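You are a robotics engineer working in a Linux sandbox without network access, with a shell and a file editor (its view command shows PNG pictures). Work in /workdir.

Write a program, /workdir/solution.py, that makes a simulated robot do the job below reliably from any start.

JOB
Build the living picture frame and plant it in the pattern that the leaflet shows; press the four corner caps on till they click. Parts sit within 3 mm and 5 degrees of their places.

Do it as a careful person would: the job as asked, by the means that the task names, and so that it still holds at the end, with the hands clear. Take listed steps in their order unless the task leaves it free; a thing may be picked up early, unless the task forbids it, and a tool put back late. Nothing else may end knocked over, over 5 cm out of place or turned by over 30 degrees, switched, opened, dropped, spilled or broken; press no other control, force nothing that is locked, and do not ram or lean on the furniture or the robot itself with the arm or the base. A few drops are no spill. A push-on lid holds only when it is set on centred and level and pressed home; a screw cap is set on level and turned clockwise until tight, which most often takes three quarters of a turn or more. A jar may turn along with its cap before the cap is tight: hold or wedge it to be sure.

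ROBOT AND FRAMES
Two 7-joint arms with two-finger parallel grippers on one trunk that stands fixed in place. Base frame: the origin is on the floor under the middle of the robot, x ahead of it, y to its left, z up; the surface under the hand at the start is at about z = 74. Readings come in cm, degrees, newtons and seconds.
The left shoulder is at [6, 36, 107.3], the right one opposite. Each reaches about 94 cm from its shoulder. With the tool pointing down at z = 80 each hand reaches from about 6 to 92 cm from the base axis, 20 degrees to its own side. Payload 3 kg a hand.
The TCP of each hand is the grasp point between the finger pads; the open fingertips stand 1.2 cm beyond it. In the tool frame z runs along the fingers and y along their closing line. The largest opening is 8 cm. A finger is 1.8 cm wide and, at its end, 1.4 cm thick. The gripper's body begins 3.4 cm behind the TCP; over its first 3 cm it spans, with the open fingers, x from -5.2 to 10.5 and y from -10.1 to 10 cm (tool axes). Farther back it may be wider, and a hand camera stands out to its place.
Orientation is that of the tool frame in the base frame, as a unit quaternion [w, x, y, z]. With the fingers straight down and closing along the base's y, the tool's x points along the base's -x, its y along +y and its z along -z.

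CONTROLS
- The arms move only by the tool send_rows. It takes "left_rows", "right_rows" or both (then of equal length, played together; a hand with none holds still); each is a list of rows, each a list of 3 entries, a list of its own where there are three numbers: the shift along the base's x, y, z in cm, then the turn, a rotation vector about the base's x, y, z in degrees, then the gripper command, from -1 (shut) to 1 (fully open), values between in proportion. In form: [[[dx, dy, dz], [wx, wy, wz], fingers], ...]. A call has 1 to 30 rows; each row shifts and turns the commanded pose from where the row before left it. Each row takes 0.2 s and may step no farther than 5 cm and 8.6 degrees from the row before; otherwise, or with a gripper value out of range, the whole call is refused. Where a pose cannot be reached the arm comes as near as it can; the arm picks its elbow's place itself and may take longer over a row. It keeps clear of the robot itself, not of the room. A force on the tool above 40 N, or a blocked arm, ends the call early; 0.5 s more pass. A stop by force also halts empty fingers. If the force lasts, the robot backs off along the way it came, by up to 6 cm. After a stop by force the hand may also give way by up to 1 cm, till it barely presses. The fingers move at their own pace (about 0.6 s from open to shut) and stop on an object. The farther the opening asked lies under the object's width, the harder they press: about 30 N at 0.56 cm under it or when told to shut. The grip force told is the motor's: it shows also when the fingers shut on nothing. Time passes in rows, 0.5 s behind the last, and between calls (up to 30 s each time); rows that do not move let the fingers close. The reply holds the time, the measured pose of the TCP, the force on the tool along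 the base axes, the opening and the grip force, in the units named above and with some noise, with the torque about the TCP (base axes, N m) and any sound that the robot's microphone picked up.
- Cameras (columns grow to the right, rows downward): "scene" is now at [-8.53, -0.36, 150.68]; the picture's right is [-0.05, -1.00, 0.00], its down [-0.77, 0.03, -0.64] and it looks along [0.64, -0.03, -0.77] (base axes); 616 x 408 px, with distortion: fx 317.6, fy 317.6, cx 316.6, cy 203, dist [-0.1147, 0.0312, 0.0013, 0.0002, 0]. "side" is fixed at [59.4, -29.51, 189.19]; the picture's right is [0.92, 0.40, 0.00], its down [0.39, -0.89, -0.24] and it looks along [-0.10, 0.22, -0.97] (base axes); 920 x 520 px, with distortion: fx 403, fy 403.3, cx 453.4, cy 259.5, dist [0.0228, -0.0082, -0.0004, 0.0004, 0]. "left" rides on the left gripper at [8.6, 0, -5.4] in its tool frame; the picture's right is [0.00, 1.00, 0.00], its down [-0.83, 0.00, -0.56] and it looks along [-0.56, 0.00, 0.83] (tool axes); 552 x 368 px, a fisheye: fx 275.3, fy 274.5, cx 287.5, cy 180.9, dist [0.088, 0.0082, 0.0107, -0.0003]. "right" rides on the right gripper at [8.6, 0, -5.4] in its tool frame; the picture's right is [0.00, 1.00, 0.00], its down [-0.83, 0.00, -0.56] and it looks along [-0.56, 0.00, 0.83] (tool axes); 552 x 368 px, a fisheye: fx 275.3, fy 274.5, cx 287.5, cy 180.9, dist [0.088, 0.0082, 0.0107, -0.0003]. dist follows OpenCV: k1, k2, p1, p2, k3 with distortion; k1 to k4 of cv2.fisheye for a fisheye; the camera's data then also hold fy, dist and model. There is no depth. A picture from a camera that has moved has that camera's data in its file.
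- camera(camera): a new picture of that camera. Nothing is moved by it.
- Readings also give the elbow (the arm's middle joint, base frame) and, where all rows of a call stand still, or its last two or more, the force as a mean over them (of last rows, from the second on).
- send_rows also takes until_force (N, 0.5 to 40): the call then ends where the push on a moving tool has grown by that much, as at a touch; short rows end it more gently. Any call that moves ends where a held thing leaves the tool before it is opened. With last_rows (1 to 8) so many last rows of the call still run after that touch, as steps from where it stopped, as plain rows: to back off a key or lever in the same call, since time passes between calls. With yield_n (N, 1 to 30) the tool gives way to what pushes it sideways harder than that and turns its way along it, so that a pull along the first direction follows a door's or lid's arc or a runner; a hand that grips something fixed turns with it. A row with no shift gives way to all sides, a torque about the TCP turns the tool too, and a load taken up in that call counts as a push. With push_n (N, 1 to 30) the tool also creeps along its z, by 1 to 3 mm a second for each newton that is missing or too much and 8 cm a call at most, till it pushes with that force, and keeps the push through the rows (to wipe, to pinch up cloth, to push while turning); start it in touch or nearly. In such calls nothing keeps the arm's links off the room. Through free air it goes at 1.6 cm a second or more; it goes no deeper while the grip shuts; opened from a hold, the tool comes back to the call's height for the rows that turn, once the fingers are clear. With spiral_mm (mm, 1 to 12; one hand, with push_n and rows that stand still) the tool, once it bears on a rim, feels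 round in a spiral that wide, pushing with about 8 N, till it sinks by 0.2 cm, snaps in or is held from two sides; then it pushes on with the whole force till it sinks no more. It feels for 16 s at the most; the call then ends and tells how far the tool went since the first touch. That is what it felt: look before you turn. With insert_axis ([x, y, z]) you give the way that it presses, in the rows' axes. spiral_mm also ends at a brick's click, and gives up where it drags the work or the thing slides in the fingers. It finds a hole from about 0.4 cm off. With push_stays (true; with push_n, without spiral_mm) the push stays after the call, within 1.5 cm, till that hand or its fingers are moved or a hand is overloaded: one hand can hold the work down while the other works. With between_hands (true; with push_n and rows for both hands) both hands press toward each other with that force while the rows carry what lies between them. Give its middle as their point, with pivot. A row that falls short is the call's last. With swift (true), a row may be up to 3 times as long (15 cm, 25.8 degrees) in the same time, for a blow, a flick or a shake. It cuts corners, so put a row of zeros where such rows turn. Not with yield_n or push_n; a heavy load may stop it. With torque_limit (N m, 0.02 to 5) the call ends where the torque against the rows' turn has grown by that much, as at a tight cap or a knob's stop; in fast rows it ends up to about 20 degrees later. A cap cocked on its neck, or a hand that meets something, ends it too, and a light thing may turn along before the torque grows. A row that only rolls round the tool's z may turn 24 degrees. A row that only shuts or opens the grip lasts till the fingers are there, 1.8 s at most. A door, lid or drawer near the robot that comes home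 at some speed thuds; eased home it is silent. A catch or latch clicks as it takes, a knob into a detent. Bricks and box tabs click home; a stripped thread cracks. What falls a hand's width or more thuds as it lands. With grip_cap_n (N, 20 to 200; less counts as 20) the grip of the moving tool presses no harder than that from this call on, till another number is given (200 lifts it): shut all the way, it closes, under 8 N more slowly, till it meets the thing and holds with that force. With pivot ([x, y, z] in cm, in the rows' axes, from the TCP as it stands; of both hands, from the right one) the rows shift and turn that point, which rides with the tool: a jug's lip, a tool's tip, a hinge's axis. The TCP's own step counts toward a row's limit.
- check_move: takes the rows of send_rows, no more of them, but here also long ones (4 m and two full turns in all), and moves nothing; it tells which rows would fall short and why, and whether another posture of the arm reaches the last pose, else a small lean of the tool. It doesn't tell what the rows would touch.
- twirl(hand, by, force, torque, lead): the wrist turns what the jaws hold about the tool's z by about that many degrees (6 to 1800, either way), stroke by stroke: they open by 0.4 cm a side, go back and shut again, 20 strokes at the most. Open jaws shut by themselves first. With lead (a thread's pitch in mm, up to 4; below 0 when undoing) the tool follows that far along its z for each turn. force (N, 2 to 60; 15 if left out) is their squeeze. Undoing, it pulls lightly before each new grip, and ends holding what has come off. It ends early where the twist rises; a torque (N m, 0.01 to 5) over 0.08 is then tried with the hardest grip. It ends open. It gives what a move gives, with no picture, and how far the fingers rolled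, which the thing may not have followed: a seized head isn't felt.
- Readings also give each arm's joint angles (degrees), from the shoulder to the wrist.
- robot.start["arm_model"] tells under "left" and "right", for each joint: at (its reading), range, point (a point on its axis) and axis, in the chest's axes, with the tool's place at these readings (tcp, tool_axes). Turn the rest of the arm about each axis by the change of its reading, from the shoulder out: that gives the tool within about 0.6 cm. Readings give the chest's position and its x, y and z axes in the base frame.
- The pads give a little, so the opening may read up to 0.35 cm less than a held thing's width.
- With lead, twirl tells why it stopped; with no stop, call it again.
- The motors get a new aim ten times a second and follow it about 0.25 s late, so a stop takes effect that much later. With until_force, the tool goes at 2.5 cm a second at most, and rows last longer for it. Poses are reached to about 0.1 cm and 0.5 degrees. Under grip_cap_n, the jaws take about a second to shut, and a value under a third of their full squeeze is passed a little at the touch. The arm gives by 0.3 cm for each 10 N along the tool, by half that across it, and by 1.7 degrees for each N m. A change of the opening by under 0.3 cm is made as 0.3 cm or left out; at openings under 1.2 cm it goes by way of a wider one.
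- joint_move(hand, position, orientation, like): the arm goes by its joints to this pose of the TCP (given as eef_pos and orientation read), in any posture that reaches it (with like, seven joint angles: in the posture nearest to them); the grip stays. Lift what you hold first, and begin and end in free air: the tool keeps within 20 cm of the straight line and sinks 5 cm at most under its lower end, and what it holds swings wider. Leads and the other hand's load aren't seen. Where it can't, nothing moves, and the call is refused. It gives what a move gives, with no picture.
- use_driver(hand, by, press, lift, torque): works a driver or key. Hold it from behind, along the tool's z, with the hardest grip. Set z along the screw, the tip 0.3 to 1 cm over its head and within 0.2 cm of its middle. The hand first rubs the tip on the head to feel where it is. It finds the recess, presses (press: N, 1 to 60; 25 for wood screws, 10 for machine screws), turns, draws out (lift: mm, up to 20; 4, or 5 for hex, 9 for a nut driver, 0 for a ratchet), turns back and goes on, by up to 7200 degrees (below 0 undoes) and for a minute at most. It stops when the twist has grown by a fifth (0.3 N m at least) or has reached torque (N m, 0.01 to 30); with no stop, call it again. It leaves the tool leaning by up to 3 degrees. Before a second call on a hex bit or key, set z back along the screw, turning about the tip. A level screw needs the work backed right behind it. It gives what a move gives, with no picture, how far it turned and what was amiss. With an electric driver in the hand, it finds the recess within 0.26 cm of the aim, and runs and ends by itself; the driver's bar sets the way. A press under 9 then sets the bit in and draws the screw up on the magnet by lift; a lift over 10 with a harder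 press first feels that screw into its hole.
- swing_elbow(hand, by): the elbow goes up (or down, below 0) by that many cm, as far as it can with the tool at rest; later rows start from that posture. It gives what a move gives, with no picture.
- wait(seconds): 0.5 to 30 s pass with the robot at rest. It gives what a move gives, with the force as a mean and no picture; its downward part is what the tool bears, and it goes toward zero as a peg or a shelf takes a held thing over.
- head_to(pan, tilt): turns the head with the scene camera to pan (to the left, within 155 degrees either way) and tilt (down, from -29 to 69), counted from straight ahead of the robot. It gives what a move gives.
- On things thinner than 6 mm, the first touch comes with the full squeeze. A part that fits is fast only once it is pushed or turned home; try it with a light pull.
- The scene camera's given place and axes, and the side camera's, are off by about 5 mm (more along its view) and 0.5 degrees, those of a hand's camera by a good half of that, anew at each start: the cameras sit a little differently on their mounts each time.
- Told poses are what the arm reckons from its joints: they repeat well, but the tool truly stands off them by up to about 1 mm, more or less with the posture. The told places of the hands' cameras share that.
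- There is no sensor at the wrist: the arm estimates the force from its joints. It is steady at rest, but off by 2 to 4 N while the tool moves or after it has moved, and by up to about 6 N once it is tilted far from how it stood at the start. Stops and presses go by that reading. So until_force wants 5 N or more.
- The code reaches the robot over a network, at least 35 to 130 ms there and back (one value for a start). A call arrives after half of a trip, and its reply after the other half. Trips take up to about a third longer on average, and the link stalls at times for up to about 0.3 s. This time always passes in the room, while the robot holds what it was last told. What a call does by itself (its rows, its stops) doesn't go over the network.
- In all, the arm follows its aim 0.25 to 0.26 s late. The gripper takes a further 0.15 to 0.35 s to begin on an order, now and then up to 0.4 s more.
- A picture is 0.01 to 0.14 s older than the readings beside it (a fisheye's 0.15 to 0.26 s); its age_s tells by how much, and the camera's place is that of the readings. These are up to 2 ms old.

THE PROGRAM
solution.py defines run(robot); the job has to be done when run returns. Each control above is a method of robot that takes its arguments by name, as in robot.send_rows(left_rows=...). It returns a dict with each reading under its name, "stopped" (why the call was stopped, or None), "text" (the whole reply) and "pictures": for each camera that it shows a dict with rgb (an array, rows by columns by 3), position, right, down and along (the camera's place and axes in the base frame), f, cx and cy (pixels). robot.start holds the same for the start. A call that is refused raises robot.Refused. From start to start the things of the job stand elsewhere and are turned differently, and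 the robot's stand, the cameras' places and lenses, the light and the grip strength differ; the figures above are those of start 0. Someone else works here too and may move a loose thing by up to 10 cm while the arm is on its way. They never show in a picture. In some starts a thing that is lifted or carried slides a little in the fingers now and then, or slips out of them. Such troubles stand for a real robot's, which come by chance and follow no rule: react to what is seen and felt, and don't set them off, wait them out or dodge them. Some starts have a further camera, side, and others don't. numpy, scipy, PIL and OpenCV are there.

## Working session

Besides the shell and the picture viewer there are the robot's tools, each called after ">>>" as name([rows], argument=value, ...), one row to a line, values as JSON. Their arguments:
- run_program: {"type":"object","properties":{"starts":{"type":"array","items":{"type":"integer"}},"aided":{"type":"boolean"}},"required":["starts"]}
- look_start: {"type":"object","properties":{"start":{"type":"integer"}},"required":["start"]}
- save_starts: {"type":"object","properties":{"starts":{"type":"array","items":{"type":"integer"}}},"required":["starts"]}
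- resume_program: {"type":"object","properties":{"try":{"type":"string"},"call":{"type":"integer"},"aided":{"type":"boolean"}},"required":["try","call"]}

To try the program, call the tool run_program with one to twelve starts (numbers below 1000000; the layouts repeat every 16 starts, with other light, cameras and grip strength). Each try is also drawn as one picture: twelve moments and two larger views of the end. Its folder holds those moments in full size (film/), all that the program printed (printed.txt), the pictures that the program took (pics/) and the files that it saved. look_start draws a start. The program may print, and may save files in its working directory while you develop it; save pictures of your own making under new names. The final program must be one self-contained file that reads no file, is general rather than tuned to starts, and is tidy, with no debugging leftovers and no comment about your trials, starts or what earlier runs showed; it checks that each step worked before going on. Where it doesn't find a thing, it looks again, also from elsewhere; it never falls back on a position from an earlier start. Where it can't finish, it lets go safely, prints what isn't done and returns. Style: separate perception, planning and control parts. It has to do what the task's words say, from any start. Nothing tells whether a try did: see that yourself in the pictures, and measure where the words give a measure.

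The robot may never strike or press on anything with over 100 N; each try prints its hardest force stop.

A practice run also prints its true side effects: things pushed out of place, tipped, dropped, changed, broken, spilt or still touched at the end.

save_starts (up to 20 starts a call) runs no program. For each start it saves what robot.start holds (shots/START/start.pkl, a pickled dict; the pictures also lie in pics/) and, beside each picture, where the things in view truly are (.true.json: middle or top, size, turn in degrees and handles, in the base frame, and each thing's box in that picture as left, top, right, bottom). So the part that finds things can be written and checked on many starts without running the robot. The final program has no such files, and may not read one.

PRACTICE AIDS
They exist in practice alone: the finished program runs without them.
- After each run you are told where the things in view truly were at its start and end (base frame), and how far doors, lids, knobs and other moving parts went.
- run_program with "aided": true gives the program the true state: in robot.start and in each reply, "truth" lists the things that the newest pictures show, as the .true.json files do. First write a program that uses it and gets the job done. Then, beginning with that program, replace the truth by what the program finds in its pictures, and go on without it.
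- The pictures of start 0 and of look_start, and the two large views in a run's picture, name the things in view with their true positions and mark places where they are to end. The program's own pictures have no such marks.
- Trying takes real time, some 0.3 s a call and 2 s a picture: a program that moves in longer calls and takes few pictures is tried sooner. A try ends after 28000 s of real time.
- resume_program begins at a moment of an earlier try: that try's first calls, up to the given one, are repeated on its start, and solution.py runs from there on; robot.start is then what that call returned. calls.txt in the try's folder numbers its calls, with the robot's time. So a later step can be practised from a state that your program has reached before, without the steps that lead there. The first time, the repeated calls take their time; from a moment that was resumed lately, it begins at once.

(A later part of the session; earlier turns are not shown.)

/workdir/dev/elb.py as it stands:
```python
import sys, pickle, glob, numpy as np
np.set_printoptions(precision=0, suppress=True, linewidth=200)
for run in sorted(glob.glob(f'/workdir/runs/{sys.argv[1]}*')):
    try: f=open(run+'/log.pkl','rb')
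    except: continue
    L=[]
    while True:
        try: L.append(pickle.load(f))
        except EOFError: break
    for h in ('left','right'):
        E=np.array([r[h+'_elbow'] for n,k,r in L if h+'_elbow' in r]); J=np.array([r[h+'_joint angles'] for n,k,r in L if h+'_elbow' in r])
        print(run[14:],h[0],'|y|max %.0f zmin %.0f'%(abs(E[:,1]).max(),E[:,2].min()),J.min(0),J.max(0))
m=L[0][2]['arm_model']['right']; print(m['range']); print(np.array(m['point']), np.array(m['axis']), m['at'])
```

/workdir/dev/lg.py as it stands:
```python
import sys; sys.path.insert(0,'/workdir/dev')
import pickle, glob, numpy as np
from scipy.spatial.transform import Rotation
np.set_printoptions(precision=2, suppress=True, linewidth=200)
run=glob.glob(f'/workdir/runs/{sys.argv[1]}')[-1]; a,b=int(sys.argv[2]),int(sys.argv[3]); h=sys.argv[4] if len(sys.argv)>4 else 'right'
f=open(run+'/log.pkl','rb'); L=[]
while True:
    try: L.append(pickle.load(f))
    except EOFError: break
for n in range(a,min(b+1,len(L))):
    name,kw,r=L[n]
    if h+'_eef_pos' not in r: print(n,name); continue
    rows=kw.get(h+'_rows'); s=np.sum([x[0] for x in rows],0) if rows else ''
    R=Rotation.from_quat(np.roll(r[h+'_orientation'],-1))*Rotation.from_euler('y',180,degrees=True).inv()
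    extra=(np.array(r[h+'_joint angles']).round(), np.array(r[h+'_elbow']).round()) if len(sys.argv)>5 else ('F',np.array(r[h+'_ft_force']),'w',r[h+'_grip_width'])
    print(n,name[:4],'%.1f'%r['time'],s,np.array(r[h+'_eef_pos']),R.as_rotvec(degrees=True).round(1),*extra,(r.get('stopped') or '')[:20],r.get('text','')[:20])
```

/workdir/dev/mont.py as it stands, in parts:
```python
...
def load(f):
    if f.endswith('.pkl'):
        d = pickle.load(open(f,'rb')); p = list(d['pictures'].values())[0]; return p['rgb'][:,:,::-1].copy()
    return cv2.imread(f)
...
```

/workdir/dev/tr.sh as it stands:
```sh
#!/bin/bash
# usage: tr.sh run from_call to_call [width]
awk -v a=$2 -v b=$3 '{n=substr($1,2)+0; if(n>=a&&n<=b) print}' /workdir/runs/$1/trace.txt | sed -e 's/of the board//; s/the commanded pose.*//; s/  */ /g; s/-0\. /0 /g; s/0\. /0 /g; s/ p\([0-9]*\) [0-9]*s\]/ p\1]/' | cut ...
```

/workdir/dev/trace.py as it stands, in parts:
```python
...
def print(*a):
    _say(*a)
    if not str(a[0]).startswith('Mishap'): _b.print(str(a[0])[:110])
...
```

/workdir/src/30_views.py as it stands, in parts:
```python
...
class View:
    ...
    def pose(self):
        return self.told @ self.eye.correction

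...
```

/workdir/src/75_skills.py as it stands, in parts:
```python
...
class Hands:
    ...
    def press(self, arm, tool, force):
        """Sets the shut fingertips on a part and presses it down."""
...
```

```bash
cd /workdir; dev/tr.sh 013_start3 152 200 170 | head -24; echo; dev/tr.sh 013_start15 80 260 150 | grep -vE "hold |spiral|examine True" | tail -n +12 | head -60
```

```text
[154 p34] track True [-0.01 0 -0.01 0 0.15 -0.01] sup 0.93
[159 p34] hold 3.91
[164 p35] held [-0.02 0 0.01 -0.03 0.34 -0.18] sup 0.88
[167 p36] track True [-0.1 0 0 -0.05 0.11 0.12] sup 0.72
[172 p36] hold 1.94
[175 p36] !! [] stopped in row 17 (right hand): the arm was blocked; 
[175 p36] Mishap: the right arm did not get through: stopped in row 17 (right hand): the arm was blocked; 
[177 p36] !! [] stopped in row 3 (right hand): the arm was blocked (forearm on something outside); 
[177 p36] Mishap: the right arm did not get through: stopped in row 3 (right hand): the arm was blocked (forearm on something outside); 
[179 p36] !! [] stopped in row 4 (right hand): the arm was blocked (forearm on something outside); 
[179 p36] Mishap: the right arm did not get through: stopped in row 4 (right hand): the arm was blocked (forearm on something outside); 
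[181 p36] !! [] stopped in row 2 (right hand): the arm was blocked; 
[181 p36] Mishap: the right arm did not get through: stopped in row 2 (right hand): the arm was blocked; 
[183 p36] !! [] stopped in row 3 (right hand): the arm was blocked (forearm on something outside); 
[183 p36] Mishap: the right arm did not get through: stopped in row 3 (right hand): the arm was blocked (forearm on something outside); 
[185 p36] !! [] stopped in row 3 (right hand): the arm was blocked (forearm on something outside); 
[185 p36] Mishap: the right arm did not get through: stopped in row 3 (right hand): the arm was blocked (forearm on something outside); 
[187 p36] !! [] stopped in row 3 (right hand): the arm was blocked (forearm on something outside); 
[187 p36] Mishap: the right arm did not get through: stopped in row 3 (right hand): the arm was blocked (forearm on something outside); 
[189 p36] !! [] stopped in row 4 (right hand): the arm was blocked (forearm on something outside); 
[189 p36] Mishap: the right arm did not get through: stopped in row 4 (right hand): the arm was blocked (forearm on something outside); 
[191 p36] !! [] stopped in row 3 (right hand): the arm was blocked (forearm on something outside); 
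[191 p36] Mishap: the right arm did not get through: stopped in row 3 (right hand): the arm was blocked (forearm on something outside); 
[193 p36] !! [] stopped in row 4 (right hand): the arm was blocked; 

[110 p25] board [-0.01 0 -0.01] 0.97 [-0.01 0.03 -0.02]
[110 p25] PLAN 0.5s long side [70.0, -29.1, 76.9] t0 -> long side at x -6.5, y 0.0 r c1.2 o4.2 k0 g[4.9, -0.0, 0.9] yaw 0>90 tilt 0>0
[113 p26] track True [ 0.01 0 -0.01 -0.02 0.04 -0.02] sup 0.94
[123 p27] held [-0.01 -0.02 -0.01 0 0.41 -0.13] sup 0.77
[123 p27] board [ 0.04 0 -0.01] 0.88 [-0.02 0.03 -0.02]
[126 p27] lined [0.03 0.04] [-0.12 -0.13 -0.22]
[127 p27] rise 0.01 [0.1 0.05] F [-0.5 0 0 ]
[130 p28] held [ 0 -0.01 -0.01 -0.18 0.11 0.1 ] sup 0.81
[135 p29] board [ 0 0.01 -0.03] 0.89 [ 0.02 0.04 -0.03]
[135 p29] PLAN 0.6s short side [88.6, -40.6, 76.9] t0 -> short side at x 0.0, y 12.3 r c1.5 o4.2 k0 g[-3.7, 0.0, 0.9] yaw 8>-0 tilt 10>10
[138 p30] track True [ 0.04 -0.01 -0.02 0 0.04 0.07] sup 0.93
[148 p31] held [-0.02 -0.01 -0.03 -0.01 -0.28 0.11] sup 0.67
[148 p31] board [ 0.02 -0.04 0.01] 0.88 [ 0.02 0.04 -0.06]
[151 p31] lined [-0.02 0 ] [ 0.31 -0.19 0.12]
[152 p31] rise 0.08 [0.1 0.01] F [-0.5 -0.2 -0.5]
[155 p32] held [-0.05 0 0.02 0.01 0.07 0 ] sup 0.74
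[160 p33] board [ 0.02 -0.02 -0.01] 0.88 [ 0.04 0 -0.05]
[160 p33] PLAN 0.2s short side [88.2, -54.2, 76.8] t0 -> short side at x 0.0, y -12.3 r c6.4 o5.0 k-20 g[1.4, -0.0, 0.9] yaw -94>-0 tilt 20>0
[163 p34] track True [ 0.05 0.05 0.01 -0.02 0.11 0.04] sup 0.95
[173 p35] held [-0.02 -0.01 -0.06 0.02 1.13 -0.23] sup 0.61
[173 p35] board [-0.06 0.04 0 ] 0.81 [ 0.06 -0.02 -0.06]
[176 p35] lined [ 0.01 -0.05] [-0.3 -0.1 -0.24]
[178 p35] rise 1.08 [-0.4 0.25] F [ 3.1 -5.3 9.6]
[184 p36] held [ 0.03 0.02 -0.13 0.04 -5.06 -0.12] sup 0.59
[184 p36] board None 0.23 [0 0.02 -0.06]
[184 p36] Mishap: the board is not where it was.
[205 p40] examine False 3 [-0.11 0.02 0 ] [0.11 0.36]
[205 p40] search 1.4s dropped [] new ['short side [70.6, -28.3, 78.1] t175'] missing [] MB 276
[218 p44] board [-0.01 0 0.03] 0.43 [0 0.02 -0.06]
[218 p44] among 3.4s [ -7.74 -12.77 -1.74]
[218 p44] search 0.3s dropped [] new [] missing [] MB 276
[218 p44] PLAN 4.1s short side [70.6, -28.3, 78.1] t175 -> None r c11.9 o4.2 k0 g[-4.4, 0.0, -0.9] yaw 88>-4 tilt 11>46 l c0.0 o6.2 k0 g[0.9, -1.2, 0.
[221 p45] track True [ 0.15 0.05 0.08 -0.01 0.08 0.02] sup 0.79
[223 p45] Mishap: the fingers met something on their way to the short side.
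[238 p49] board [0 0 -0.01] 0.37 [ -7.75 -12.74 -1.81]
[238 p49] among 3.7s [ 0.03 0.01 -0.16]
[238 p49] search 0.4s dropped [] new [] missing [] MB 276
[238 p49] PLAN 4.3s short side [70.8, -27.5, 78.0] t180 -> None r c11.9 o4.2 k0 g[-4.4, 0.0, -0.9] yaw 88>-4 tilt 10>46 l c0.0 o6.2 k0 g[0.9, -1.2, 0.
[241 p50] track True [-0.37 0.08 0 0 0 -1.55] sup 0.62
[243 p50] Mishap: the fingers met something on their way to the short side.
[257 p54] board [0 0.01 0.02] 0.40 [ -7.72 -12.73 -1.97]
[257 p54] among 3.9s [0 0 -0.03]
[257 p54] search 0.4s dropped [] new [] missing [] MB 276
[257 p54] PLAN 4.4s short side [70.8, -27.4, 78.0] t180 -> None r c11.9 o4.2 k0 g[-4.4, 0.0, -0.9] yaw 88>-4 tilt 10>46 l c0.0 o6.2 k0 g[0.9, -1.2, 0.
[260 p55] track True [-0.76 0.13 0 0 0.01 -1.78] sup 0.57
[260 p55] Mishap: the short side lies otherwise than planned for.
```

```bash
cd /workdir; python3 dev/lg.py 013_start15 172 192 | cut -c1-130; cat > dev/pv.py <<'EOF'
# usage: pv.py RUN p1 p2 ... -> /tmp/pv.png
import sys,glob,os,cv2,numpy as np
fs=sorted(glob.glob(f'/workdir/runs/{sys.argv[1]}/pics/*.png'),key=lambda f:int(os.path.basename(f).split('_')[0])); fs=[x for x in fs if not os.path.basename(x).startswith('000_')]
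ims=[(255*(cv2.resize(cv2.imread(fs[int(p)-1]),(552,368))/255.)**.75).astype(np.uint8) for p in sys.argv[2:]]
for im,p in zip(ims,sys.argv[2:]): cv2.putText(im,p,(5,20),0,.7,(0,0,255),2)
c=2 if len(ims)<5 else 3
while len(ims)%c: ims.append(0*ims[0])
cv2.imwrite('/tmp/pv.png',np.vstack([np.hstack(ims[i:i+c]) for i in range(0,len(ims),c)]))
EOF
python3 dev/pv.py 013_start15 34 35 36 37
```

```text
172 wait 269.1  [ 70.59 -21.92  85.82] [0.2 0.2 0. ] F [0.8 2.4 0.1] w 1.97  
173 camera
174 send 271.4 [-0.1   0.09 -2.59] [ 70.46 -21.85  83.26] [ 0.  -1.3  0. ] F [ 0.7  1.3 -0.1] w 1.97  
175 send 272.6 [ 0.03  0.02 -0.53] [ 70.55 -21.77  82.67] [-0.3 -0.5 -0.5] F [ 0.   1.4 -0.3] w 1.97  
176 send 273.5 [-0.06 -0.06 -0.39] [ 70.5  -21.87  82.27] [-0.5 -1.  -0.5] F [-0.4  1.3 -0.3] w 1.97  
177 send 276.0 [ 0.    0.   -3.79] [ 70.51 -21.84  80.48] [-0.3 -1.3 -0.2] F [-0.8  1.9  0.3] w 1.97 stopped in row 10 (r 
178 send 293.2 [0. 0. 0.] [ 70.08 -21.56  80.04] [-0.5 -1.7 -1.1] F [ 3.1 -5.3  9.6] w 1.97  
179 send 295.1 [0.   0.   3.23] [ 69.67 -21.26  82.56] [-0.7 -1.1 -1.6] F [-0.3  0.2 -4.3] w 1.97  
180 send 296.4 [ 0.41 -0.3   0.71] [ 70.05 -21.56  83.36] [-0.6 -1.6 -1.3] F [-0.1  1.  -5.6] w 1.97  
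181 send 297.5 [ 0.44 -0.27  2.43] [ 70.45 -21.82  85.76] [ 0.  -1.1 -0.2] F [-0.3  1.1 -6.4] w 2.06  
182 wait 298.7  [ 70.45 -21.87  85.77] [ 0.3 -1.1 -0.3] F [-0.3  1.1 -7. ] w 2.06  
183 wait 299.8  [ 70.45 -21.87  85.76] [ 0.3 -1.1 -0.3] F [-0.2  1.2 -6.9] w 2.06  
184 camera
185 send 300.9  [ 70.45 -21.87  85.76] [ 0.3 -1.1 -0.3] F [-0.2  1.2 -6.8] w 2.06  
186 send 303.3 [ -8.04 -12.63  -0.12] [ 62.45 -34.54  85.73] [ 0.5  3.6 -0.5] F [ 1.1 -0.8 -3. ] w 2.06  
187 send 304.9 [-0.04  0.04 -5.59] [ 62.56 -34.64  80.51] [ 0.5  4.4 -0.5] F [-2.  -4.3  7. ] w 1.97  
188 send 305.6 [-0.15  0.14 -0.37] [ 62.47 -34.66  80.37] [ 0.1  3.4 -0.5] F [-0.9 -7.5  9.3] w 1.97  
189 send 306.9 [-0.06  0.16 -3.13] [ 62.45 -34.64  80.45] [ 1.1  3.3 -0.8] F [-1.  -1.2  2.4] w 1.97 stopped in row 3 (ri 
190 send 307.6 [0.  0.  0.3] [ 62.47 -34.61  80.66] [ 1.1  3.4 -0.7] F [ 0.7  0.9 -1.3] w 1.97  
191 send 308.8 [0. 0. 0.] [ 62.44 -34.68  80.55] [ 0.1  3.1 -0.2] F [-1.1  0.2  0.6] w 2.87  
192 send 310.5 [0.  0.  6.5] [ 62.42 -34.66  87.11] [ 0.1  3.1 -0.2] F [-0.7  1.1  0.1] w 2.87  
```

View /tmp/pv.png

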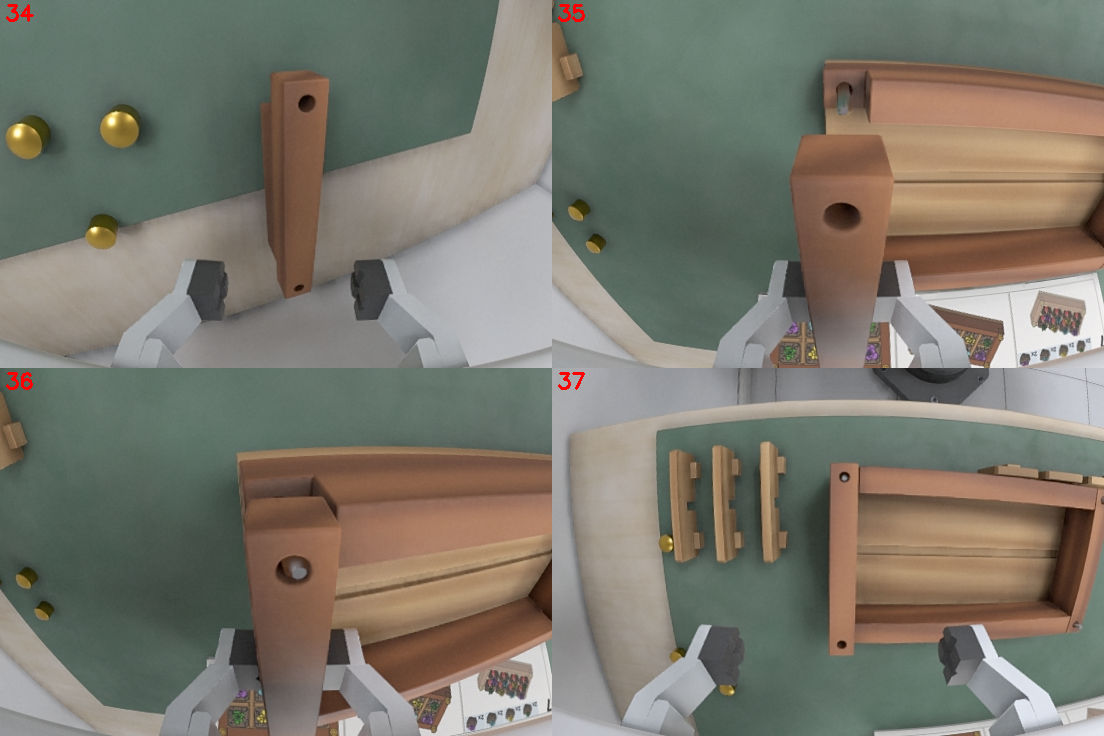

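```bash
cd /workdir; cat > dev/blk.py <<'EOF'
import sys,re,glob,pickle,numpy as np
from collections import Counter
tot=Counter()
for run in sorted(sum((glob.glob(f'/workdir/runs/{a}*') for a in sys.argv[1:]),[])):
    f=open(run+'/log.pkl','rb'); L=[]
    while True:
        try: L.append(pickle.load(f))
        except EOFError: break
    kind=None; first=False
    for l in open(run+'/trace.txt'):
        m=re.match(r'\[(\d+) p\d+ \d+s\] +(\S+) (.*)',l)
        if not m: continue
        n=int(m[1])
        if m[2]=='PLAN': kind=re.sub(r'^\S+ (.*?) \[.*',r'\1',m[3]); first=True
        if m[2]=='held': held=m[3]
        if m[2]=='lined': lined=m[3]
        if m[2]=='rise' and first:
            first=False; tot[kind]+=1
            if 'spiral_mm' in L[n][1]:
                h='right' if 'right_rows' in L[n][1] else 'left'; r=float(m[3].split()[0])
                print(run[14:],n,kind,'first %.2f'%(r+L[n-1][2][h+'_eef_pos'][2]-L[n][2][h+'_eef_pos'][2]),'then',re.sub(' +',' ',m[3].split('F')[0]),'held',re.sub(' +',' ',held))
print(tot)
EOF
python3 dev/blk.py 011 013; dev/tr.sh 013_start2 80 700 120 | grep -E "Mishap|search|soil|examine False|PRESS" | tr '\n' '|' | cut -c1-1500; echo; dev/tr.sh 013_start2 80 700 120 | grep board | awk '{printf "%s %s %s %s %s; ", $(NF-3),$(NF-2),$(NF-1),$NF, ""}'
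```

```text
011_start1 145 short side first 1.88 then -0.01 [ 0.07 -0.27]  held [ 0.04 0.01 -0.01 0.06 -0.1 -0.28] sup 0.74
011_start1 172 short side first 2.03 then 0.02 [ 0.01 -0.18]  held [ 0.03 0. -0.01 0.06 -0.23 -0.14] sup 0.82
011_start10 297 cap first 0.81 then -0.02 [0.15 0.03]  held [ -0.03 0.01 0.13 -0.38 -12.85 0.1 ] sup 0.82
011_start10 327 long divider first 1.32 then -0.05 [-0.2 -0.19]  held [ 0.01 0.01 -0. 0.07 0.13 0.37] sup 0.75
011_start10 410 short divider first 3.40 then 3.37 [-0.13 0.05]  held [ 0.05 0.01 -0.01 0.01 0.65 0.07] sup 0.61
011_start10 493 short divider first 3.40 then 3.37 [ 0.05 -0.35]  held [0.02 0.01 0. 0.02 0.03 0.36] sup 0.61
011_start10 582 short divider first 3.89 then 3.43 [-0.15 0.21]  held [ 0.12 0. -0.11 0.09 3.14 0.04] sup 0.61
011_start10 670 short divider first 3.38 then 3.35 [ 0.17 -0.12]  held [ 0.07 0.01 0. -0.07 -0.09 0.38] sup 0.72
011_start10 756 short divider first 3.35 then 3.32 [ 0.16 -0.09]  held [ 0.04 0.01 0. 0.02 -0.04 0.43] sup 0.69
011_start12 252 cap first 1.61 then 1.60 [-0.12 0. ]  held [ 0.03 0.01 -0.1 -0.3 -1.13 0.09] sup 0.68
011_start12 343 cap first 1.70 then 1.66 [-0.11 0.08]  held [ 0.14 0.01 -0.19 -0.33 -0.33 0.09] sup 0.69
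011_start12 431 cap first 1.59 then 1.56 [-0.11 -0.01]  held [-0.01 0.01 -0.11 -0.19 -0.57 -0.01] sup 0.69
011_start12 528 cap first 1.70 then 1.70 [-0.12 0. ]  held [ 0.2 0.01 -0.22 -0.06 -0.29 -0.01] sup 0.68
011_start7 97 long side first 4.75 then -0.02 [0.31 0.16]  held [ 0.02 0.01 -0.01 0.09 0.51 -0.04] sup 0.81
013_start15 178 short side first 1.52 then 1.08 [-0.4 0.25]  held [-0.02 -0.01 -0.06 0.02 1.13 -0.23] sup 0.61
013_start2 261 cap first 0.72 then -0.17 [0.16 0.12]  held [-0.29 -0. 0.16 0.08 1.39 0.09] sup 0.81
013_start2 393 long divider first 0.41 then -0.04 [-0.66 -0.46]  held [-0.02 0. -0. 0.02 0.05 -0.01] sup 0.70
Counter({'long side': 25, 'cap': 25, 'short side': 15, 'short divider': 15, 'long divider': 4})
[143 p30] Mishap: the short side slipped out of the fingers.|[157 p34] search 2.1s dropped ['short side [81.1, -36.4, 76.9] t0'] new ['short side [65.3, -33.0, 75.9] t90', 'short si|[325 p53] Mishap: the long divider slipped out of the fingers.|[341 p57] search 0.9s dropped [] new [] missing ['long divider'] MB 277|[374 p67] search 3.4s dropped [] new ['long divider [46.6, 6.2, 76.8] t0'] missing [] MB 277|[514 p88] soil 0.96|[536 p91] soil 0.83|[558 p94] soil 0.95|[582 p97] soil 0.82|[605 p100] soil 0.82|[615 p101] Mishap: the plug slipped out of the fingers.|[629 p105] search 1.0s dropped [] new ['gold plug [68.6, 32.8, 76.4] t0'] missing [] MB 277|[651 p108] soil 0.72|[673 p111] soil 0.83|[696 p114] soil 0.89|

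0.94 [0 0 0.] ; 0 0.02 0 ] ; 0.84 [0.01 0.03 0.03] ; 0.84 [0.02 0.02 0.04] ; 0.82 [0.03 0.02 0.03] ; 0.81 [0.02 0 0.08] ; 0.02 0 0.1 ] ; 0.78 [0.03 0.01 0.16] ; 0.01 0 0.2 ] ; [ 0.04 -0.01 0.26] ; [ 0.04 -0.03 0.23] ; [ 0.05 -0.02 0.19] ; [ 0.06 -0.04 0.23] ; 0.81 [0.08 0.03 0.42] ; [ 0.05 -0.01 0.42] ; 0.79 [-0.58 -0.28 -0.11] ; 0.73 [-0.57 -0.25 -0.13] ; 0.76 [-0.57 -0.24 -0.21] ; 0.76 [-0.56 -0.25 -0.25] ; 0.75 [-0.56 -0.3 -0.24] ; 0.73 [-0.58 -0.31 -0.23] ; 0.74 [-0.57 -0.3 -0.27] ; [-0.56 -0.29 -0.3 ] ; 0.74 [-0.6 -0.31 -0.22] ; 0.72 [-0.57 -0.35 -0.16] ; 0.75 [-0.58 -0.35 -0.13] ; 0.74 [-0.59 -0.34 -0.11] ; 0.78 [-0.59 -0.32 -0.12] ; 0.70 [-0.58 -0.3 -0.11] ; 0.75 [-0.6 -0.27 -0.08] ; 0.77 [-0.6 -0.27 -0.04] ; 0.77 [-0.57 -0.32 -0.07] ; 0.77 [-0.53 -0.34 -0.04] ; 0.79 [-0.55 -0.35 0.01] ; [-0.55 -0.33 0 ] ; 0.79 [-0.57 -0.3 0.02] ; 0.69 [-0.57 -0.3 0.01] ; 0.76 [-0.57 -0.26 0.07] ; 
```

```bash
cd /workdir; cat > dev/cmd.py <<'EOF'
import sys,pickle,numpy as np
from scipy.spatial.transform import Rotation as Rot
np.set_printoptions(precision=2, suppress=True, linewidth=200)
f=open(f'runs/{sys.argv[1]}/log.pkl','rb'); L=[]
while True:
    try: L.append(pickle.load(f))
    except EOFError: break
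h='right'; pose=lambda r:(np.array(r[h+'_eef_pos']),Rot.from_quat(np.roll(r[h+'_orientation'],-1)))
p,R=pose(L[0][2]); a,b=int(sys.argv[2]),int(sys.argv[3])
for n,(name,kw,r) in enumerate(L[1:b+1],1):
    rows=kw.get(h+'_rows')
    if rows:
        for s,w,g in rows: p=p+s; R=Rot.from_rotvec(w,degrees=True)*R
    if h+'_eef_pos' not in r: continue
    q,S=pose(r)
    if n>=a: print(n,name[:4],np.sum([x[0] for x in rows],0) if rows else '',np.sum([x[1] for x in rows],0) if rows else '','| err',q-p,(S*R.inv()).as_rotvec(degrees=True),'STOP' if r.get('stopped') else '')
    if r.get('stopped') or 'push_n' in kw: p,R=q,S
EOF
python3 dev/cmd.py 013_start2 378 398 | sed 's/  */ /g; s/-0\. /0 /g; s/0\. /0 /g'; python3 dev/cmd.py 013_start2 410 417 | sed 's/  */ /g; s/-0\. /0 /g; s/0\. /0 /g'
```

```text
379 send | err [ 0.03 -0.07 0.06] [ 0.04 -0.14 0.34] 
380 send | err [ 0.04 -0.07 0.06] [ 0.04 -0.14 0.34] 
381 send | err [ 0.05 -0.07 0.06] [ 0.04 -0.14 0.34] 
382 send | err [ 0.04 -0.07 0.06] [ 0.04 -0.14 0.34] 
383 wait | err [ 0.04 -0.07 0.05] [ 0.04 -0.14 0.34] 
384 send | err [ 0.04 -0.07 0.05] [ 0.04 -0.14 0.34] 
385 send | err [ 0.05 -0.06 0.05] [ 0.04 -0.14 0.34] 
386 send | err [ 0.04 -0.07 0.06] [ 0.04 -0.26 0.34] 
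387 wait | err [ 0.04 -0.07 0.05] [ 0.04 -0.14 0.34] 
389 send | err [ 0.05 -0.07 0.06] [ 0.04 -0.14 0.34] 
390 send | err [ 0.04 -0.07 0.06] [ 0.04 -0.14 0.34] 
391 send | err [ 0.05 -0.07 0.05] [ 0.04 -0.14 0.34] 
392 send | err [ 0.04 -0.07 0.05] [ 0.04 -0.14 0.34] STOP
393 send | err [ 0 -0.01 0 ] [0 0 0.] 
394 send | err [0.01 0.01 0 ] [0 0 0.] 
395 wait | err [0.01 0.01 0 ] [0 0 0.] 
397 send | err [0 0.01 0 ] [0 0 0.] 
398 send | err [ 0 -0.01 0.01] [0 0 0.] 
410 send | err [ 0.01 0.01 -0.01] [0 0 0.] 
411 wait | err [0 0.01 0 ] [0 0 0.] 
413 send | err [ 0.03 -0.01 -0.03] [0 0 0.] 
414 send [ 14.62 2.93 -19.14] [-0.15 0.11 -0.5 ] | err [ 0.04 0 0 ] [ 0.15 0.01 -0.08] 
415 wait | err [ 0.02 0.01 -0.01] [ 0.15 -0.11 -0.08] 
417 send [-0.06 0 -0.8 ] [-0.01 -0.02 0.17] | err [-0.06 -0.03 -0.02] [ 0.16 0.03 -0.25] 
```

```bash
cd /workdir; sed -i "s/^h='right';/h=sys.argv[4] if len(sys.argv)>4 else 'right';/" dev/cmd.py; (python3 dev/cmd.py 013_start2 383 393 left; python3 dev/cmd.py 013_start2 417 430; python3 dev/cmd.py 013_start15 165 177) | sed 's/  */ /g; s/-0\. /0 /g; s/0\. /0 /g'
```

```text
383 wait | err [-0.09 -0.02 -0.03] [0.02 0.07 0.11] 
384 send [0 0 2.] [0 0 0.] | err [-0.08 0.03 -0.04] [0.02 0.07 0.11] 
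385 send [0 0 6.02] [0 0 0.] | err [-0.03 0.05 -0.02] [0.02 0.07 0.11] 
386 send [15.54 -0.8 -0.03] [0.07 0.12 0.04] | err [-0.11 0.02 0 ] [-0.06 -0.06 -0.09] 
387 wait | err [-0.11 0.03 0.01] [-0.06 -0.06 0.07] 
389 send [ 0.05 0.01 -1.51] [-0.01 0.03 0.02] | err [-0.05 -0.01 0.04] [-0.04 -0.09 0.04] 
390 send [-0.07 0.04 -0.53] [-0.01 0.03 0.02] | err [-0.11 -0.05 0 ] [-0.03 -0.11 0.02] 
391 send [ 0.06 0.04 -0.4 ] [-0.01 0.03 0.02] | err [-0.04 0.01 0.03] [-0.02 -0.14 0 ] 
392 send [ 0 0 -5.28] [0 0 0.] | err [ 0.02 -0.07 0.9 ] [-0.02 -0.14 0 ] STOP
393 send [0 0 0.] [0 0 0.] | err [-0.72 -0.43 -0.45] [-0.57 -0.25 -1.13] 
417 send [-0.06 0 -0.8 ] [-0.01 -0.02 0.17] | err [-0.06 -0.03 -0.02] [ 0.16 0.03 -0.25] 
418 send [ 0.09 0.04 -5.08] [-0.01 -0.13 0.17] | err [ 0.03 -0.06 -0.06] [0.05 0.16 0.04] 
419 send [-0.09 0.03 -0.56] [ 0.11 -0.13 -0.29] | err [ 0.02 -0.09 0.02] [ 0.06 -0.05 -0.13] 
420 send [0 0 0.] [0 0 0.] | err [ 0.02 -0.08 0.02] [ 0.06 -0.05 -0.13] 
421 wait | err [ 0.02 -0.08 0.02] [ 0.06 -0.05 -0.13] 
422 send [0 0 2.] [ 0 0 -0.] | err [ 0.06 -0.06 -0.03] [ 0.06 -0.05 -0.13] 
423 send [0 0 6.03] [ 0 0 -0.] | err [-0.01 -0.08 -0.04] [ 0.06 -0.05 -0.13] 
424 send [12.02 40.28 0 ] [0.01 0.06 0.04] | err [ 0.07 -0.03 -0.02] [ 0.05 -0.11 -0.17] 
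425 wait | err [0.05 0.02 0.01] [ 0.05 -0.11 -0.17] 
426 wait | err [0.05 0.02 0.01] [ 0.05 -0.11 -0.17] 
428 send [-0.05 -0.08 -1.56] [0.05 0.38 0 ] | err [ 0.08 -0.04 -0.05] [0 0.08 -0.18] 
429 send [-0.03 0.06 -0.43] [ 0.05 -0.19 0 ] | err [ 0.04 0.05 -0.02] [-0.17 -0.3 -0.18] 
430 send [ 0.04 -0.09 -0.48] [0.17 0.38 0 ] | err [ 0.04 0 -0.01] [-0.34 -0.11 -0.18] 
165 send [ 1.64 -0.16 -4.87] [-0.17 -0.14 0.32] | err [-0.06 -0.13 -0.1 ] [ 0.24 0.27 -0.02] 
166 send [ 0.23 0.07 -0.44] [-0.11 0.02 0 ] | err [-0.09 -0.07 -0.02] [0.34 0.26 0.07] 
167 send [0 0 0.] [0 0 0.] | err [-0.09 -0.06 0 ] [0.34 0.26 0.07] 
168 wait | err [-0.09 -0.06 0 ] [0.34 0.26 0.07] 
169 send [0 0 2.] [ 0 0 -0.] | err [-0.04 -0.08 -0.03] [0.34 0.26 0.07] 
170 send [0 0 6.23] [ 0 0 -0.] | err [-0.02 -0.1 -0.01] [0.34 0.26 0.07] 
171 send [-17.46 30.83 -0.18] [-14.74 21.32 92.21] | err [-0.01 -0.14 -0.05] [-0.03 0.34 -0.03] 
172 wait | err [0 -0.14 -0.04] [-0.03 0.34 -0.03] 
174 send [-0.1 0.09 -2.59] [-0.38 -1.16 -0.23] | err [-0.03 -0.16 -0.01] [0.12 0.01 0.19] 
175 send [ 0.03 0.02 -0.53] [-0.15 0.33 -0.23] | err [ 0.03 -0.09 -0.07] [-0.06 0.48 -0.04] 
176 send [-0.06 -0.06 -0.39] [ 0.19 -0.47 0.24] | err [ 0.03 -0.13 -0.09] [-0.36 0.38 -0.28] 
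177 send [ 0 0 -3.79] [ 0 0 -0.] | err [ 0.04 -0.1 1.91] [-0.25 0.15 -0.05] STOP
```

```bash
cd /workdir; cat > dev/cmd2.py <<'EOF'
import sys,pickle,glob,re,numpy as np
from scipy.spatial.transform import Rotation as Rot
np.set_printoptions(precision=3, suppress=True, linewidth=200)
E=[];C=[]
for run in sum((glob.glob(f'/workdir/runs/{a}*') for a in sys.argv[1:]),[]):
    f=open(run+'/log.pkl','rb'); L=[]
    while True:
        try: L.append(pickle.load(f))
        except EOFError: break
    ns=[int(l[1:].split()[0]) for l in open(run+'/trace.txt') if '] lined' in re.sub(' +',' ',l)]
    for h in ('left','right'):
        pose=lambda r:(np.array(r[h+'_eef_pos']),Rot.from_quat(np.roll(r[h+'_orientation'],-1)))
        p,R=pose(L[0][2]); err={}; cmd={}
        for n,(name,kw,r) in enumerate(L[1:],1):
            rows=kw.get(h+'_rows')
            if rows:
                for s,w,g in rows: p=p+s; R=Rot.from_rotvec(w,degrees=True)*R
            if h+'_eef_pos' not in r: continue
            q,S=pose(r); err[n]=np.r_[q-p,(S*R.inv()).as_rotvec(degrees=True)]
            if rows and (r.get('stopped') or 'push_n' in kw): p,R=q,S
        for n in ns:
            if L[n][1].get(h+'_rows') and n+1 in err: E.append([err[n-4],err[n-2],err[n-1],err[n],err[n+1]])
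E=np.array(E); print(E.shape)
for a,name in zip((0,1,3,4,5),('x','y','rx','ry','rz')):
    e=np.clip(E[:,:,a],-.8,.8); c=np.corrcoef(e.T); print(name,'sd',e.std(0),'corr next',np.diag(c,1),'corr to last',c[4,:4], 'sd diff',np.diff(e).std(0))
EOF
python3 dev/cmd2.py 011 013
```

```text
(153, 5, 6)
x sd [0.125 0.121 0.121 0.121 0.117] corr next [0.952 0.96  0.957 0.951] corr to last [0.93  0.922 0.95  0.951] sd diff [0.039 0.034 0.035 0.038]
y sd [0.127 0.127 0.126 0.13  0.131] corr next [0.95  0.945 0.949 0.934] corr to last [0.916 0.919 0.937 0.934] sd diff [0.04  0.042 0.041 0.047]
rx sd [0.27  0.274 0.284 0.287 0.256] corr next [0.765 0.75  0.735 0.81 ] corr to last [0.65  0.671 0.7   0.81 ] sd diff [0.186 0.198 0.208 0.17 ]
ry sd [0.261 0.273 0.262 0.258 0.271] corr next [0.735 0.739 0.628 0.822] corr to last [0.655 0.717 0.666 0.822] sd diff [0.195 0.193 0.224 0.158]
rz sd [0.383 0.391 0.377 0.373 0.36 ] corr next [0.884 0.884 0.869 0.957] corr to last [0.819 0.829 0.873 0.957] sd diff [0.187 0.185 0.192 0.108]
```

```bash
cd /workdir; python3 dev/lg.py 013_start3 160 178 right j | sed 's/  */ /g' | cut -c1-150; python3 dev/lg.py 013_start3 165 173 left j | sed 's/  */ /g' | cut -c1-150; dev/tr.sh 013_start2 157 215 200 | grep -E "PLAN|search|Mish|!!"; python3 dev/elb.py 013 | head -6
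```

```text
160 send 248.1 [0. 0. 2.] [ 72.99 -47.47 78.29] [0.3 0.2 1.9] [ -7. 46. -3. 94. 4. 40. -14.] [ 34. -40. 123.] 
161 send 249.9 [0. 0. 6.93] [ 73. -47.44 85.21] [0.3 0.2 1.9] [ -6. 38. -4. 96. 4. 46. -14.] [ 32. -40. 127.] 
162 send 255.8 [-23.47 46.56 6.79] [49.67 -0.98 92.13] [ 0.5 -69.2 165.9] [ -39. 37. 74. 138. 33. 10. -187.] [ 27. -43. 131.] 
163 wait 257.0 [49.64 -0.97 92.1 ] [ 0.5 -69.1 166. ] [ -39. 37. 74. 138. 33. 10. -187.] [ 27. -43. 131.] 
164 camera
165 send 260.4 [49.63 -0.96 92.1 ] [ 0.5 -69.1 166. ] [ -39. 37. 74. 138. 33. 10. -187.] [ 27. -43. 131.] 
166 wait 261.5 [49.63 -0.96 92.1 ] [ 0.5 -69.1 166. ] [ -39. 37. 74. 138. 33. 10. -187.] [ 27. -43. 131.] 
167 camera
168 send 262.4 [49.64 -0.96 92.1 ] [ 0.5 -69.1 166. ] [ -39. 37. 74. 138. 33. 10. -187.] [ 27. -43. 131.] 
169 send 265.4 [49.63 -0.97 92.1 ] [ 0.5 -69.1 166. ] [ -39. 37. 74. 138. 33. 10. -187.] [ 27. -43. 131.] 
170 send 266.7 [49.64 -0.98 92.1 ] [ 0.5 -69.1 166. ] [ -39. 37. 74. 138. 33. 10. -187.] [ 27. -43. 131.] 
171 send 267.9 [49.63 -0.97 92.1 ] [ 0.5 -69.1 166. ] [ -39. 37. 74. 138. 33. 10. -187.] [ 27. -43. 131.] 
172 wait 269.0 [49.63 -0.97 92.1 ] [ 0.5 -69.1 166. ] [ -39. 37. 74. 138. 33. 10. -186.] [ 27. -43. 131.] 
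173 send 270.1 [0. 0. 0.] [49.63 -0.97 92.1 ] [ 0.5 -69.1 166. ] [ -39. 37. 74. 138. 33. 10. -186.] [ 27. -43. 131.] 
174 send 271.9 [ 0.03 -4.61 4.58] [49.67 -5.59 96.66] [ -0.4 68.9 -166.2] [ -58. 30. 87. 142. 34. 19. -187.] [ 22. -45. 134.] 
175 send 275.8 [-12.67 -32.41 6.45] [ 42.24 -24.44 100.3 ] [ 15.8 -12.5 74.2] [-132. 32. 142. 158. -2. 43. -60.] [ 2. -48. 138.] stopped in row 17 (r 
176 send 277.1 [0. 0. 0.] [ 42.25 -24.44 100.29] [ 15.8 -12.5 74.1] [-132. 32. 142. 158. -2. 43. -60.] [ 2. -48. 138.] 
177 send 278.9 [ -5.25 -13.56 2.82] [ 41.93 -24.88 100.3 ] [ 15.1 -10.9 71.4] [-136. 32. 145. 158. -1. 44. -58.] [ 2. -47. 138.] stopped in row 3 (ri 
178 send 279.9 [0. 0. 0.] [ 41.94 -24.9 100.29] [ 15.1 -10.9 71.4] [-136. 32. 145. 158. -1. 44. -58.] [ 2. -47. 138.] 
165 send 260.4 [ 5.05 -32.87 -6.74] [41.93 5.17 96.38] [-44.7 -9.3 3.8] [ 79. -10. -38. 150. 92. 20. -42.] [ 11. 36. 140.] 
166 wait 261.5 [41.92 5.16 96.38] [-44.7 -9.1 3.8] [ 79. -10. -38. 150. 92. 20. -42.] [ 11. 36. 140.] 
167 camera
168 send 262.4 [ 0.33 -0.62 -0.54] [42.36 4.55 95.84] [-44.6 -9.7 3.6] [ 79. -8. -38. 149. 95. 21. -45.] [ 11. 35. 140.] 
169 send 265.4 [ 0.77 -3.55 -3.57] [43.01 0.98 92.3 ] [-44.6 -9.3 4.2] [ 80. 4. -37. 143. 106. 26. -50.] [ 12. 28. 138.] 
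170 send 266.7 [ 0.22 -0.39 -0.45] [43.29 0.61 91.88] [-44.6 -9.5 3.5] [ 80. 6. -37. 142. 107. 27. -51.] [ 13. 27. 138.] 
171 send 267.9 [0. 0. 0.] [43.29 0.61 91.88] [-44.6 -9.5 3.5] [ 80. 6. -37. 142. 107. 27. -51.] [ 13. 27. 138.] 
172 wait 269.0 [43.29 0.61 91.88] [-44.6 -9.5 3.5] [ 80. 6. -37. 142. 107. 27. -51.] [ 13. 27. 138.] 
173 send 270.1 [43.29 0.61 91.87] [-44.6 -9.5 3.5] [ 80. 6. -37. 142. 107. 27. -51.] [ 13. 27. 138.] 
[157 p34] search 2.1s dropped ['short side [81.1, -36.4, 76.9] t0'] new ['short side [65.3, -33.0, 75.9] t90', 'short side [81.1, -36.4, 76.9] t0'] missing [] MB 277
[157 p34] PLAN 0.3s short side [81.1, -36.4, 76.9] t0 -> short side at x 0.0, y 12.3 r c0.9 o4.2 k0 g[-1.6, 0.0, 0.9] yaw -72>-0 tilt 10>10
[182 p38] PLAN 1.8s short side [65.3, -33.0, 75.9] t90 -> short side at x 0.0, y -12.3 r c12.3 o6.2 k0 g[-2.2, 0.5, 0.0] yaw -9>184 tilt 10>46 l c0.0 o4.2 k0 g[3.1, -0.0, 1.5] yaw -179>0 tilt 90>10
013_start15 l |y|max 39 zmin 113 [ -0. -43. -10.  47. -30.  16. -35.] [ 53.  66.  26. 168.  54.  81.  87.]
013_start15 r |y|max 44 zmin 110 [ -26.  -43.  -28.   56.  -40.   11. -101.] [ 37.  71.  50. 162. 120.  92.  93.]
013_start2 l |y|max 67 zmin 107 [  -3.  -91. -129.   72.  -91.   20.  -59.] [164.  54.  13. 162. 102. 107. 117.]
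013_start2 r |y|max 43 zmin 113 [-141.  -71.  -26.   48.  -19.    9. -186.] [ 51.  60. 140. 163.  88. 107.  80.]
013_start3 l |y|max 40 zmin 128 [ -3. -43. -38.  88. -28.  20. -51.] [ 80.  36.  18. 162. 108.  78.  80.]
013_start3 r |y|max 48 zmin 122 [-150.  -42.  -10.   83.  -26.   10. -187.] [ 42.  49. 152. 163.  34.  80.  80.]
```

```bash
cd /workdir; ls runs/013_start3/film; python3 - <<'EOF'
import cv2,glob
f=sorted(glob.glob('runs/013_start3/film/*'))
a=[cv2.imread(x) for x in f]; print(a[0].shape)
import numpy as np
cv2.imwrite('/tmp/pv.png',np.hstack([a[-3],a[-1]]))
EOF
```

```text
00_0s.png
01_17s.png
02_36s.png
03_55s.png
04_73s.png
05_94s.png
06_140s.png
07_170s.png
08_202s.png
09_236s.png
10_280s.png
11_303s.png
(400, 640, 3)
```

View /tmp/pv.png

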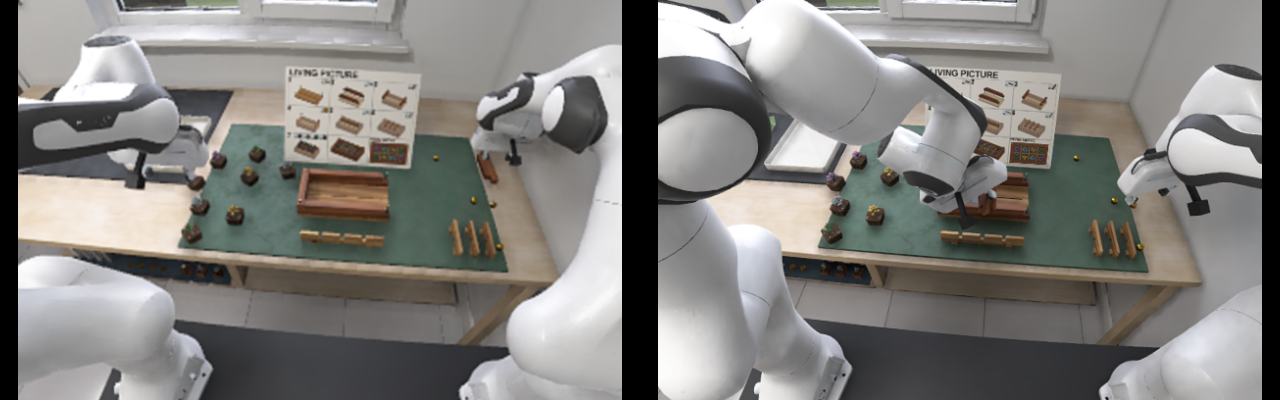

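```bash
cd /workdir
cat > solution.py <<'EOF'
import numpy as np
def run(robot):
    def show(t, r): print(t, np.round(r['time'],1), np.round(r['right_eef_pos'],1), np.round(r['right_joint angles']), np.round(r['right_elbow']), r.get('stopped'))
    show('start', robot.start)
    for pos in ([48,-26,106],[37,-38,103]):
        try: show('jm', robot.joint_move(hand='right', position=pos, orientation=[0,0,1,0], like=[10,-5,0,135,0,55,10]))
        except robot.Refused as e: print('refused', e)
EOF
```

```text
(no output)
```

>>> resume_program(try="013_start3", call=174, aided=true)

```text
start 3: the program ran to its end; ended at 279 s after 2 calls; force stops 0; side effects: lp short1 is still touched; picture: runs/014_start3/film.png
truly, at the start (base frame, cm): long frame side middle [53.7, -17.2, 76.9], turned 6.0 degrees; short frame side middle [64.4, -32.0, 76.9], turned 171.0 degrees; long frame side middle [55.0, -24.5, 76.9], turned 0.0 degrees; short frame side middle [76.5, -47.4, 75.0], turned -178.0 degrees; long divider middle [41.5, 0.5, 76.8], turned -90.0 degrees; short divider middle [44.5, -31.0, 76.6], turned 0.0 degrees; short divider middle [44.5, -35.5, 76.6], turned 0.0 degrees; short divider middle [44.5, -40.0, 76.6], turned 0.0 degrees; purple echeveria plug middle [68.6, 43.0, 77.8], turned 173.0 degrees; blue echeveria plug middle [48.9, 42.6, 77.8], turned -99.0 degrees; golden sedum plug middle [62.1, 30.7, 77.9], turned 57.0 degrees; houseleek plug middle [39.5, 41.8, 77.8], turned 44.0 degrees; houseleek plug middle [72.8, 30.7, 77.8], turned 152.0 degrees; golden sedum plug middle [46.5, 31.2, 77.9], turned -90.0 degrees; blue echeveria plug middle [65.9, 19.2, 77.8], turned -156.0 degrees; purple echeveria plug middle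 [58.7, 47.8, 77.4], turned -109.0 degrees
truly, at the end (base frame, cm): long frame side middle [50.5, 0.6, 78.1], turned 90.0 degrees; short frame side middle [57.0, 12.8, 78.1], turned 180.0 degrees; long frame side middle [63.5, 0.6, 78.1], turned 90.0 degrees; short frame side middle [46.1, -0.1, 91.2], turned 0.0 degrees; long divider middle [41.5, 0.5, 76.8], turned -90.0 degrees; short divider middle [44.5, -31.0, 76.6], turned 0.0 degrees; short divider middle [44.5, -35.5, 76.6], turned 0.0 degrees; short divider middle [44.5, -40.0, 76.6], turned 0.0 degrees; purple echeveria plug middle [68.6, 43.0, 77.8], turned 173.0 degrees; blue echeveria plug middle [48.9, 42.6, 77.8], turned -99.0 degrees; golden sedum plug middle [62.1, 30.7, 77.9], turned 57.0 degrees; houseleek plug middle [39.5, 41.8, 77.8], turned 44.0 degrees; houseleek plug middle [72.8, 30.7, 77.8], turned 152.0 degrees; golden sedum plug middle [46.5, 31.2, 77.9], turned -90.0 degrees; blue echeveria plug middle [65.9, 19.2, 77.8], turned -156.0 degrees; purple echeveria plug middle [58.7, 47.8, 77.4], turned -109.0 degrees
start 271.9 [49.7 -5.6 96.7] [ -58.   30.   87.  142.   34.   19. -187.] [ 22. -45. 134.] None
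jm 277.3 [ 48. -26. 106.] [ 11. -19.   3. 141.   1.  58.  13.] [  3. -36. 140.] None
jm 278.7 [ 37. -38. 103.] [ -3. -42.  -1. 163.  -1.  59.  -3.] [ -9. -35. 136.] None
```

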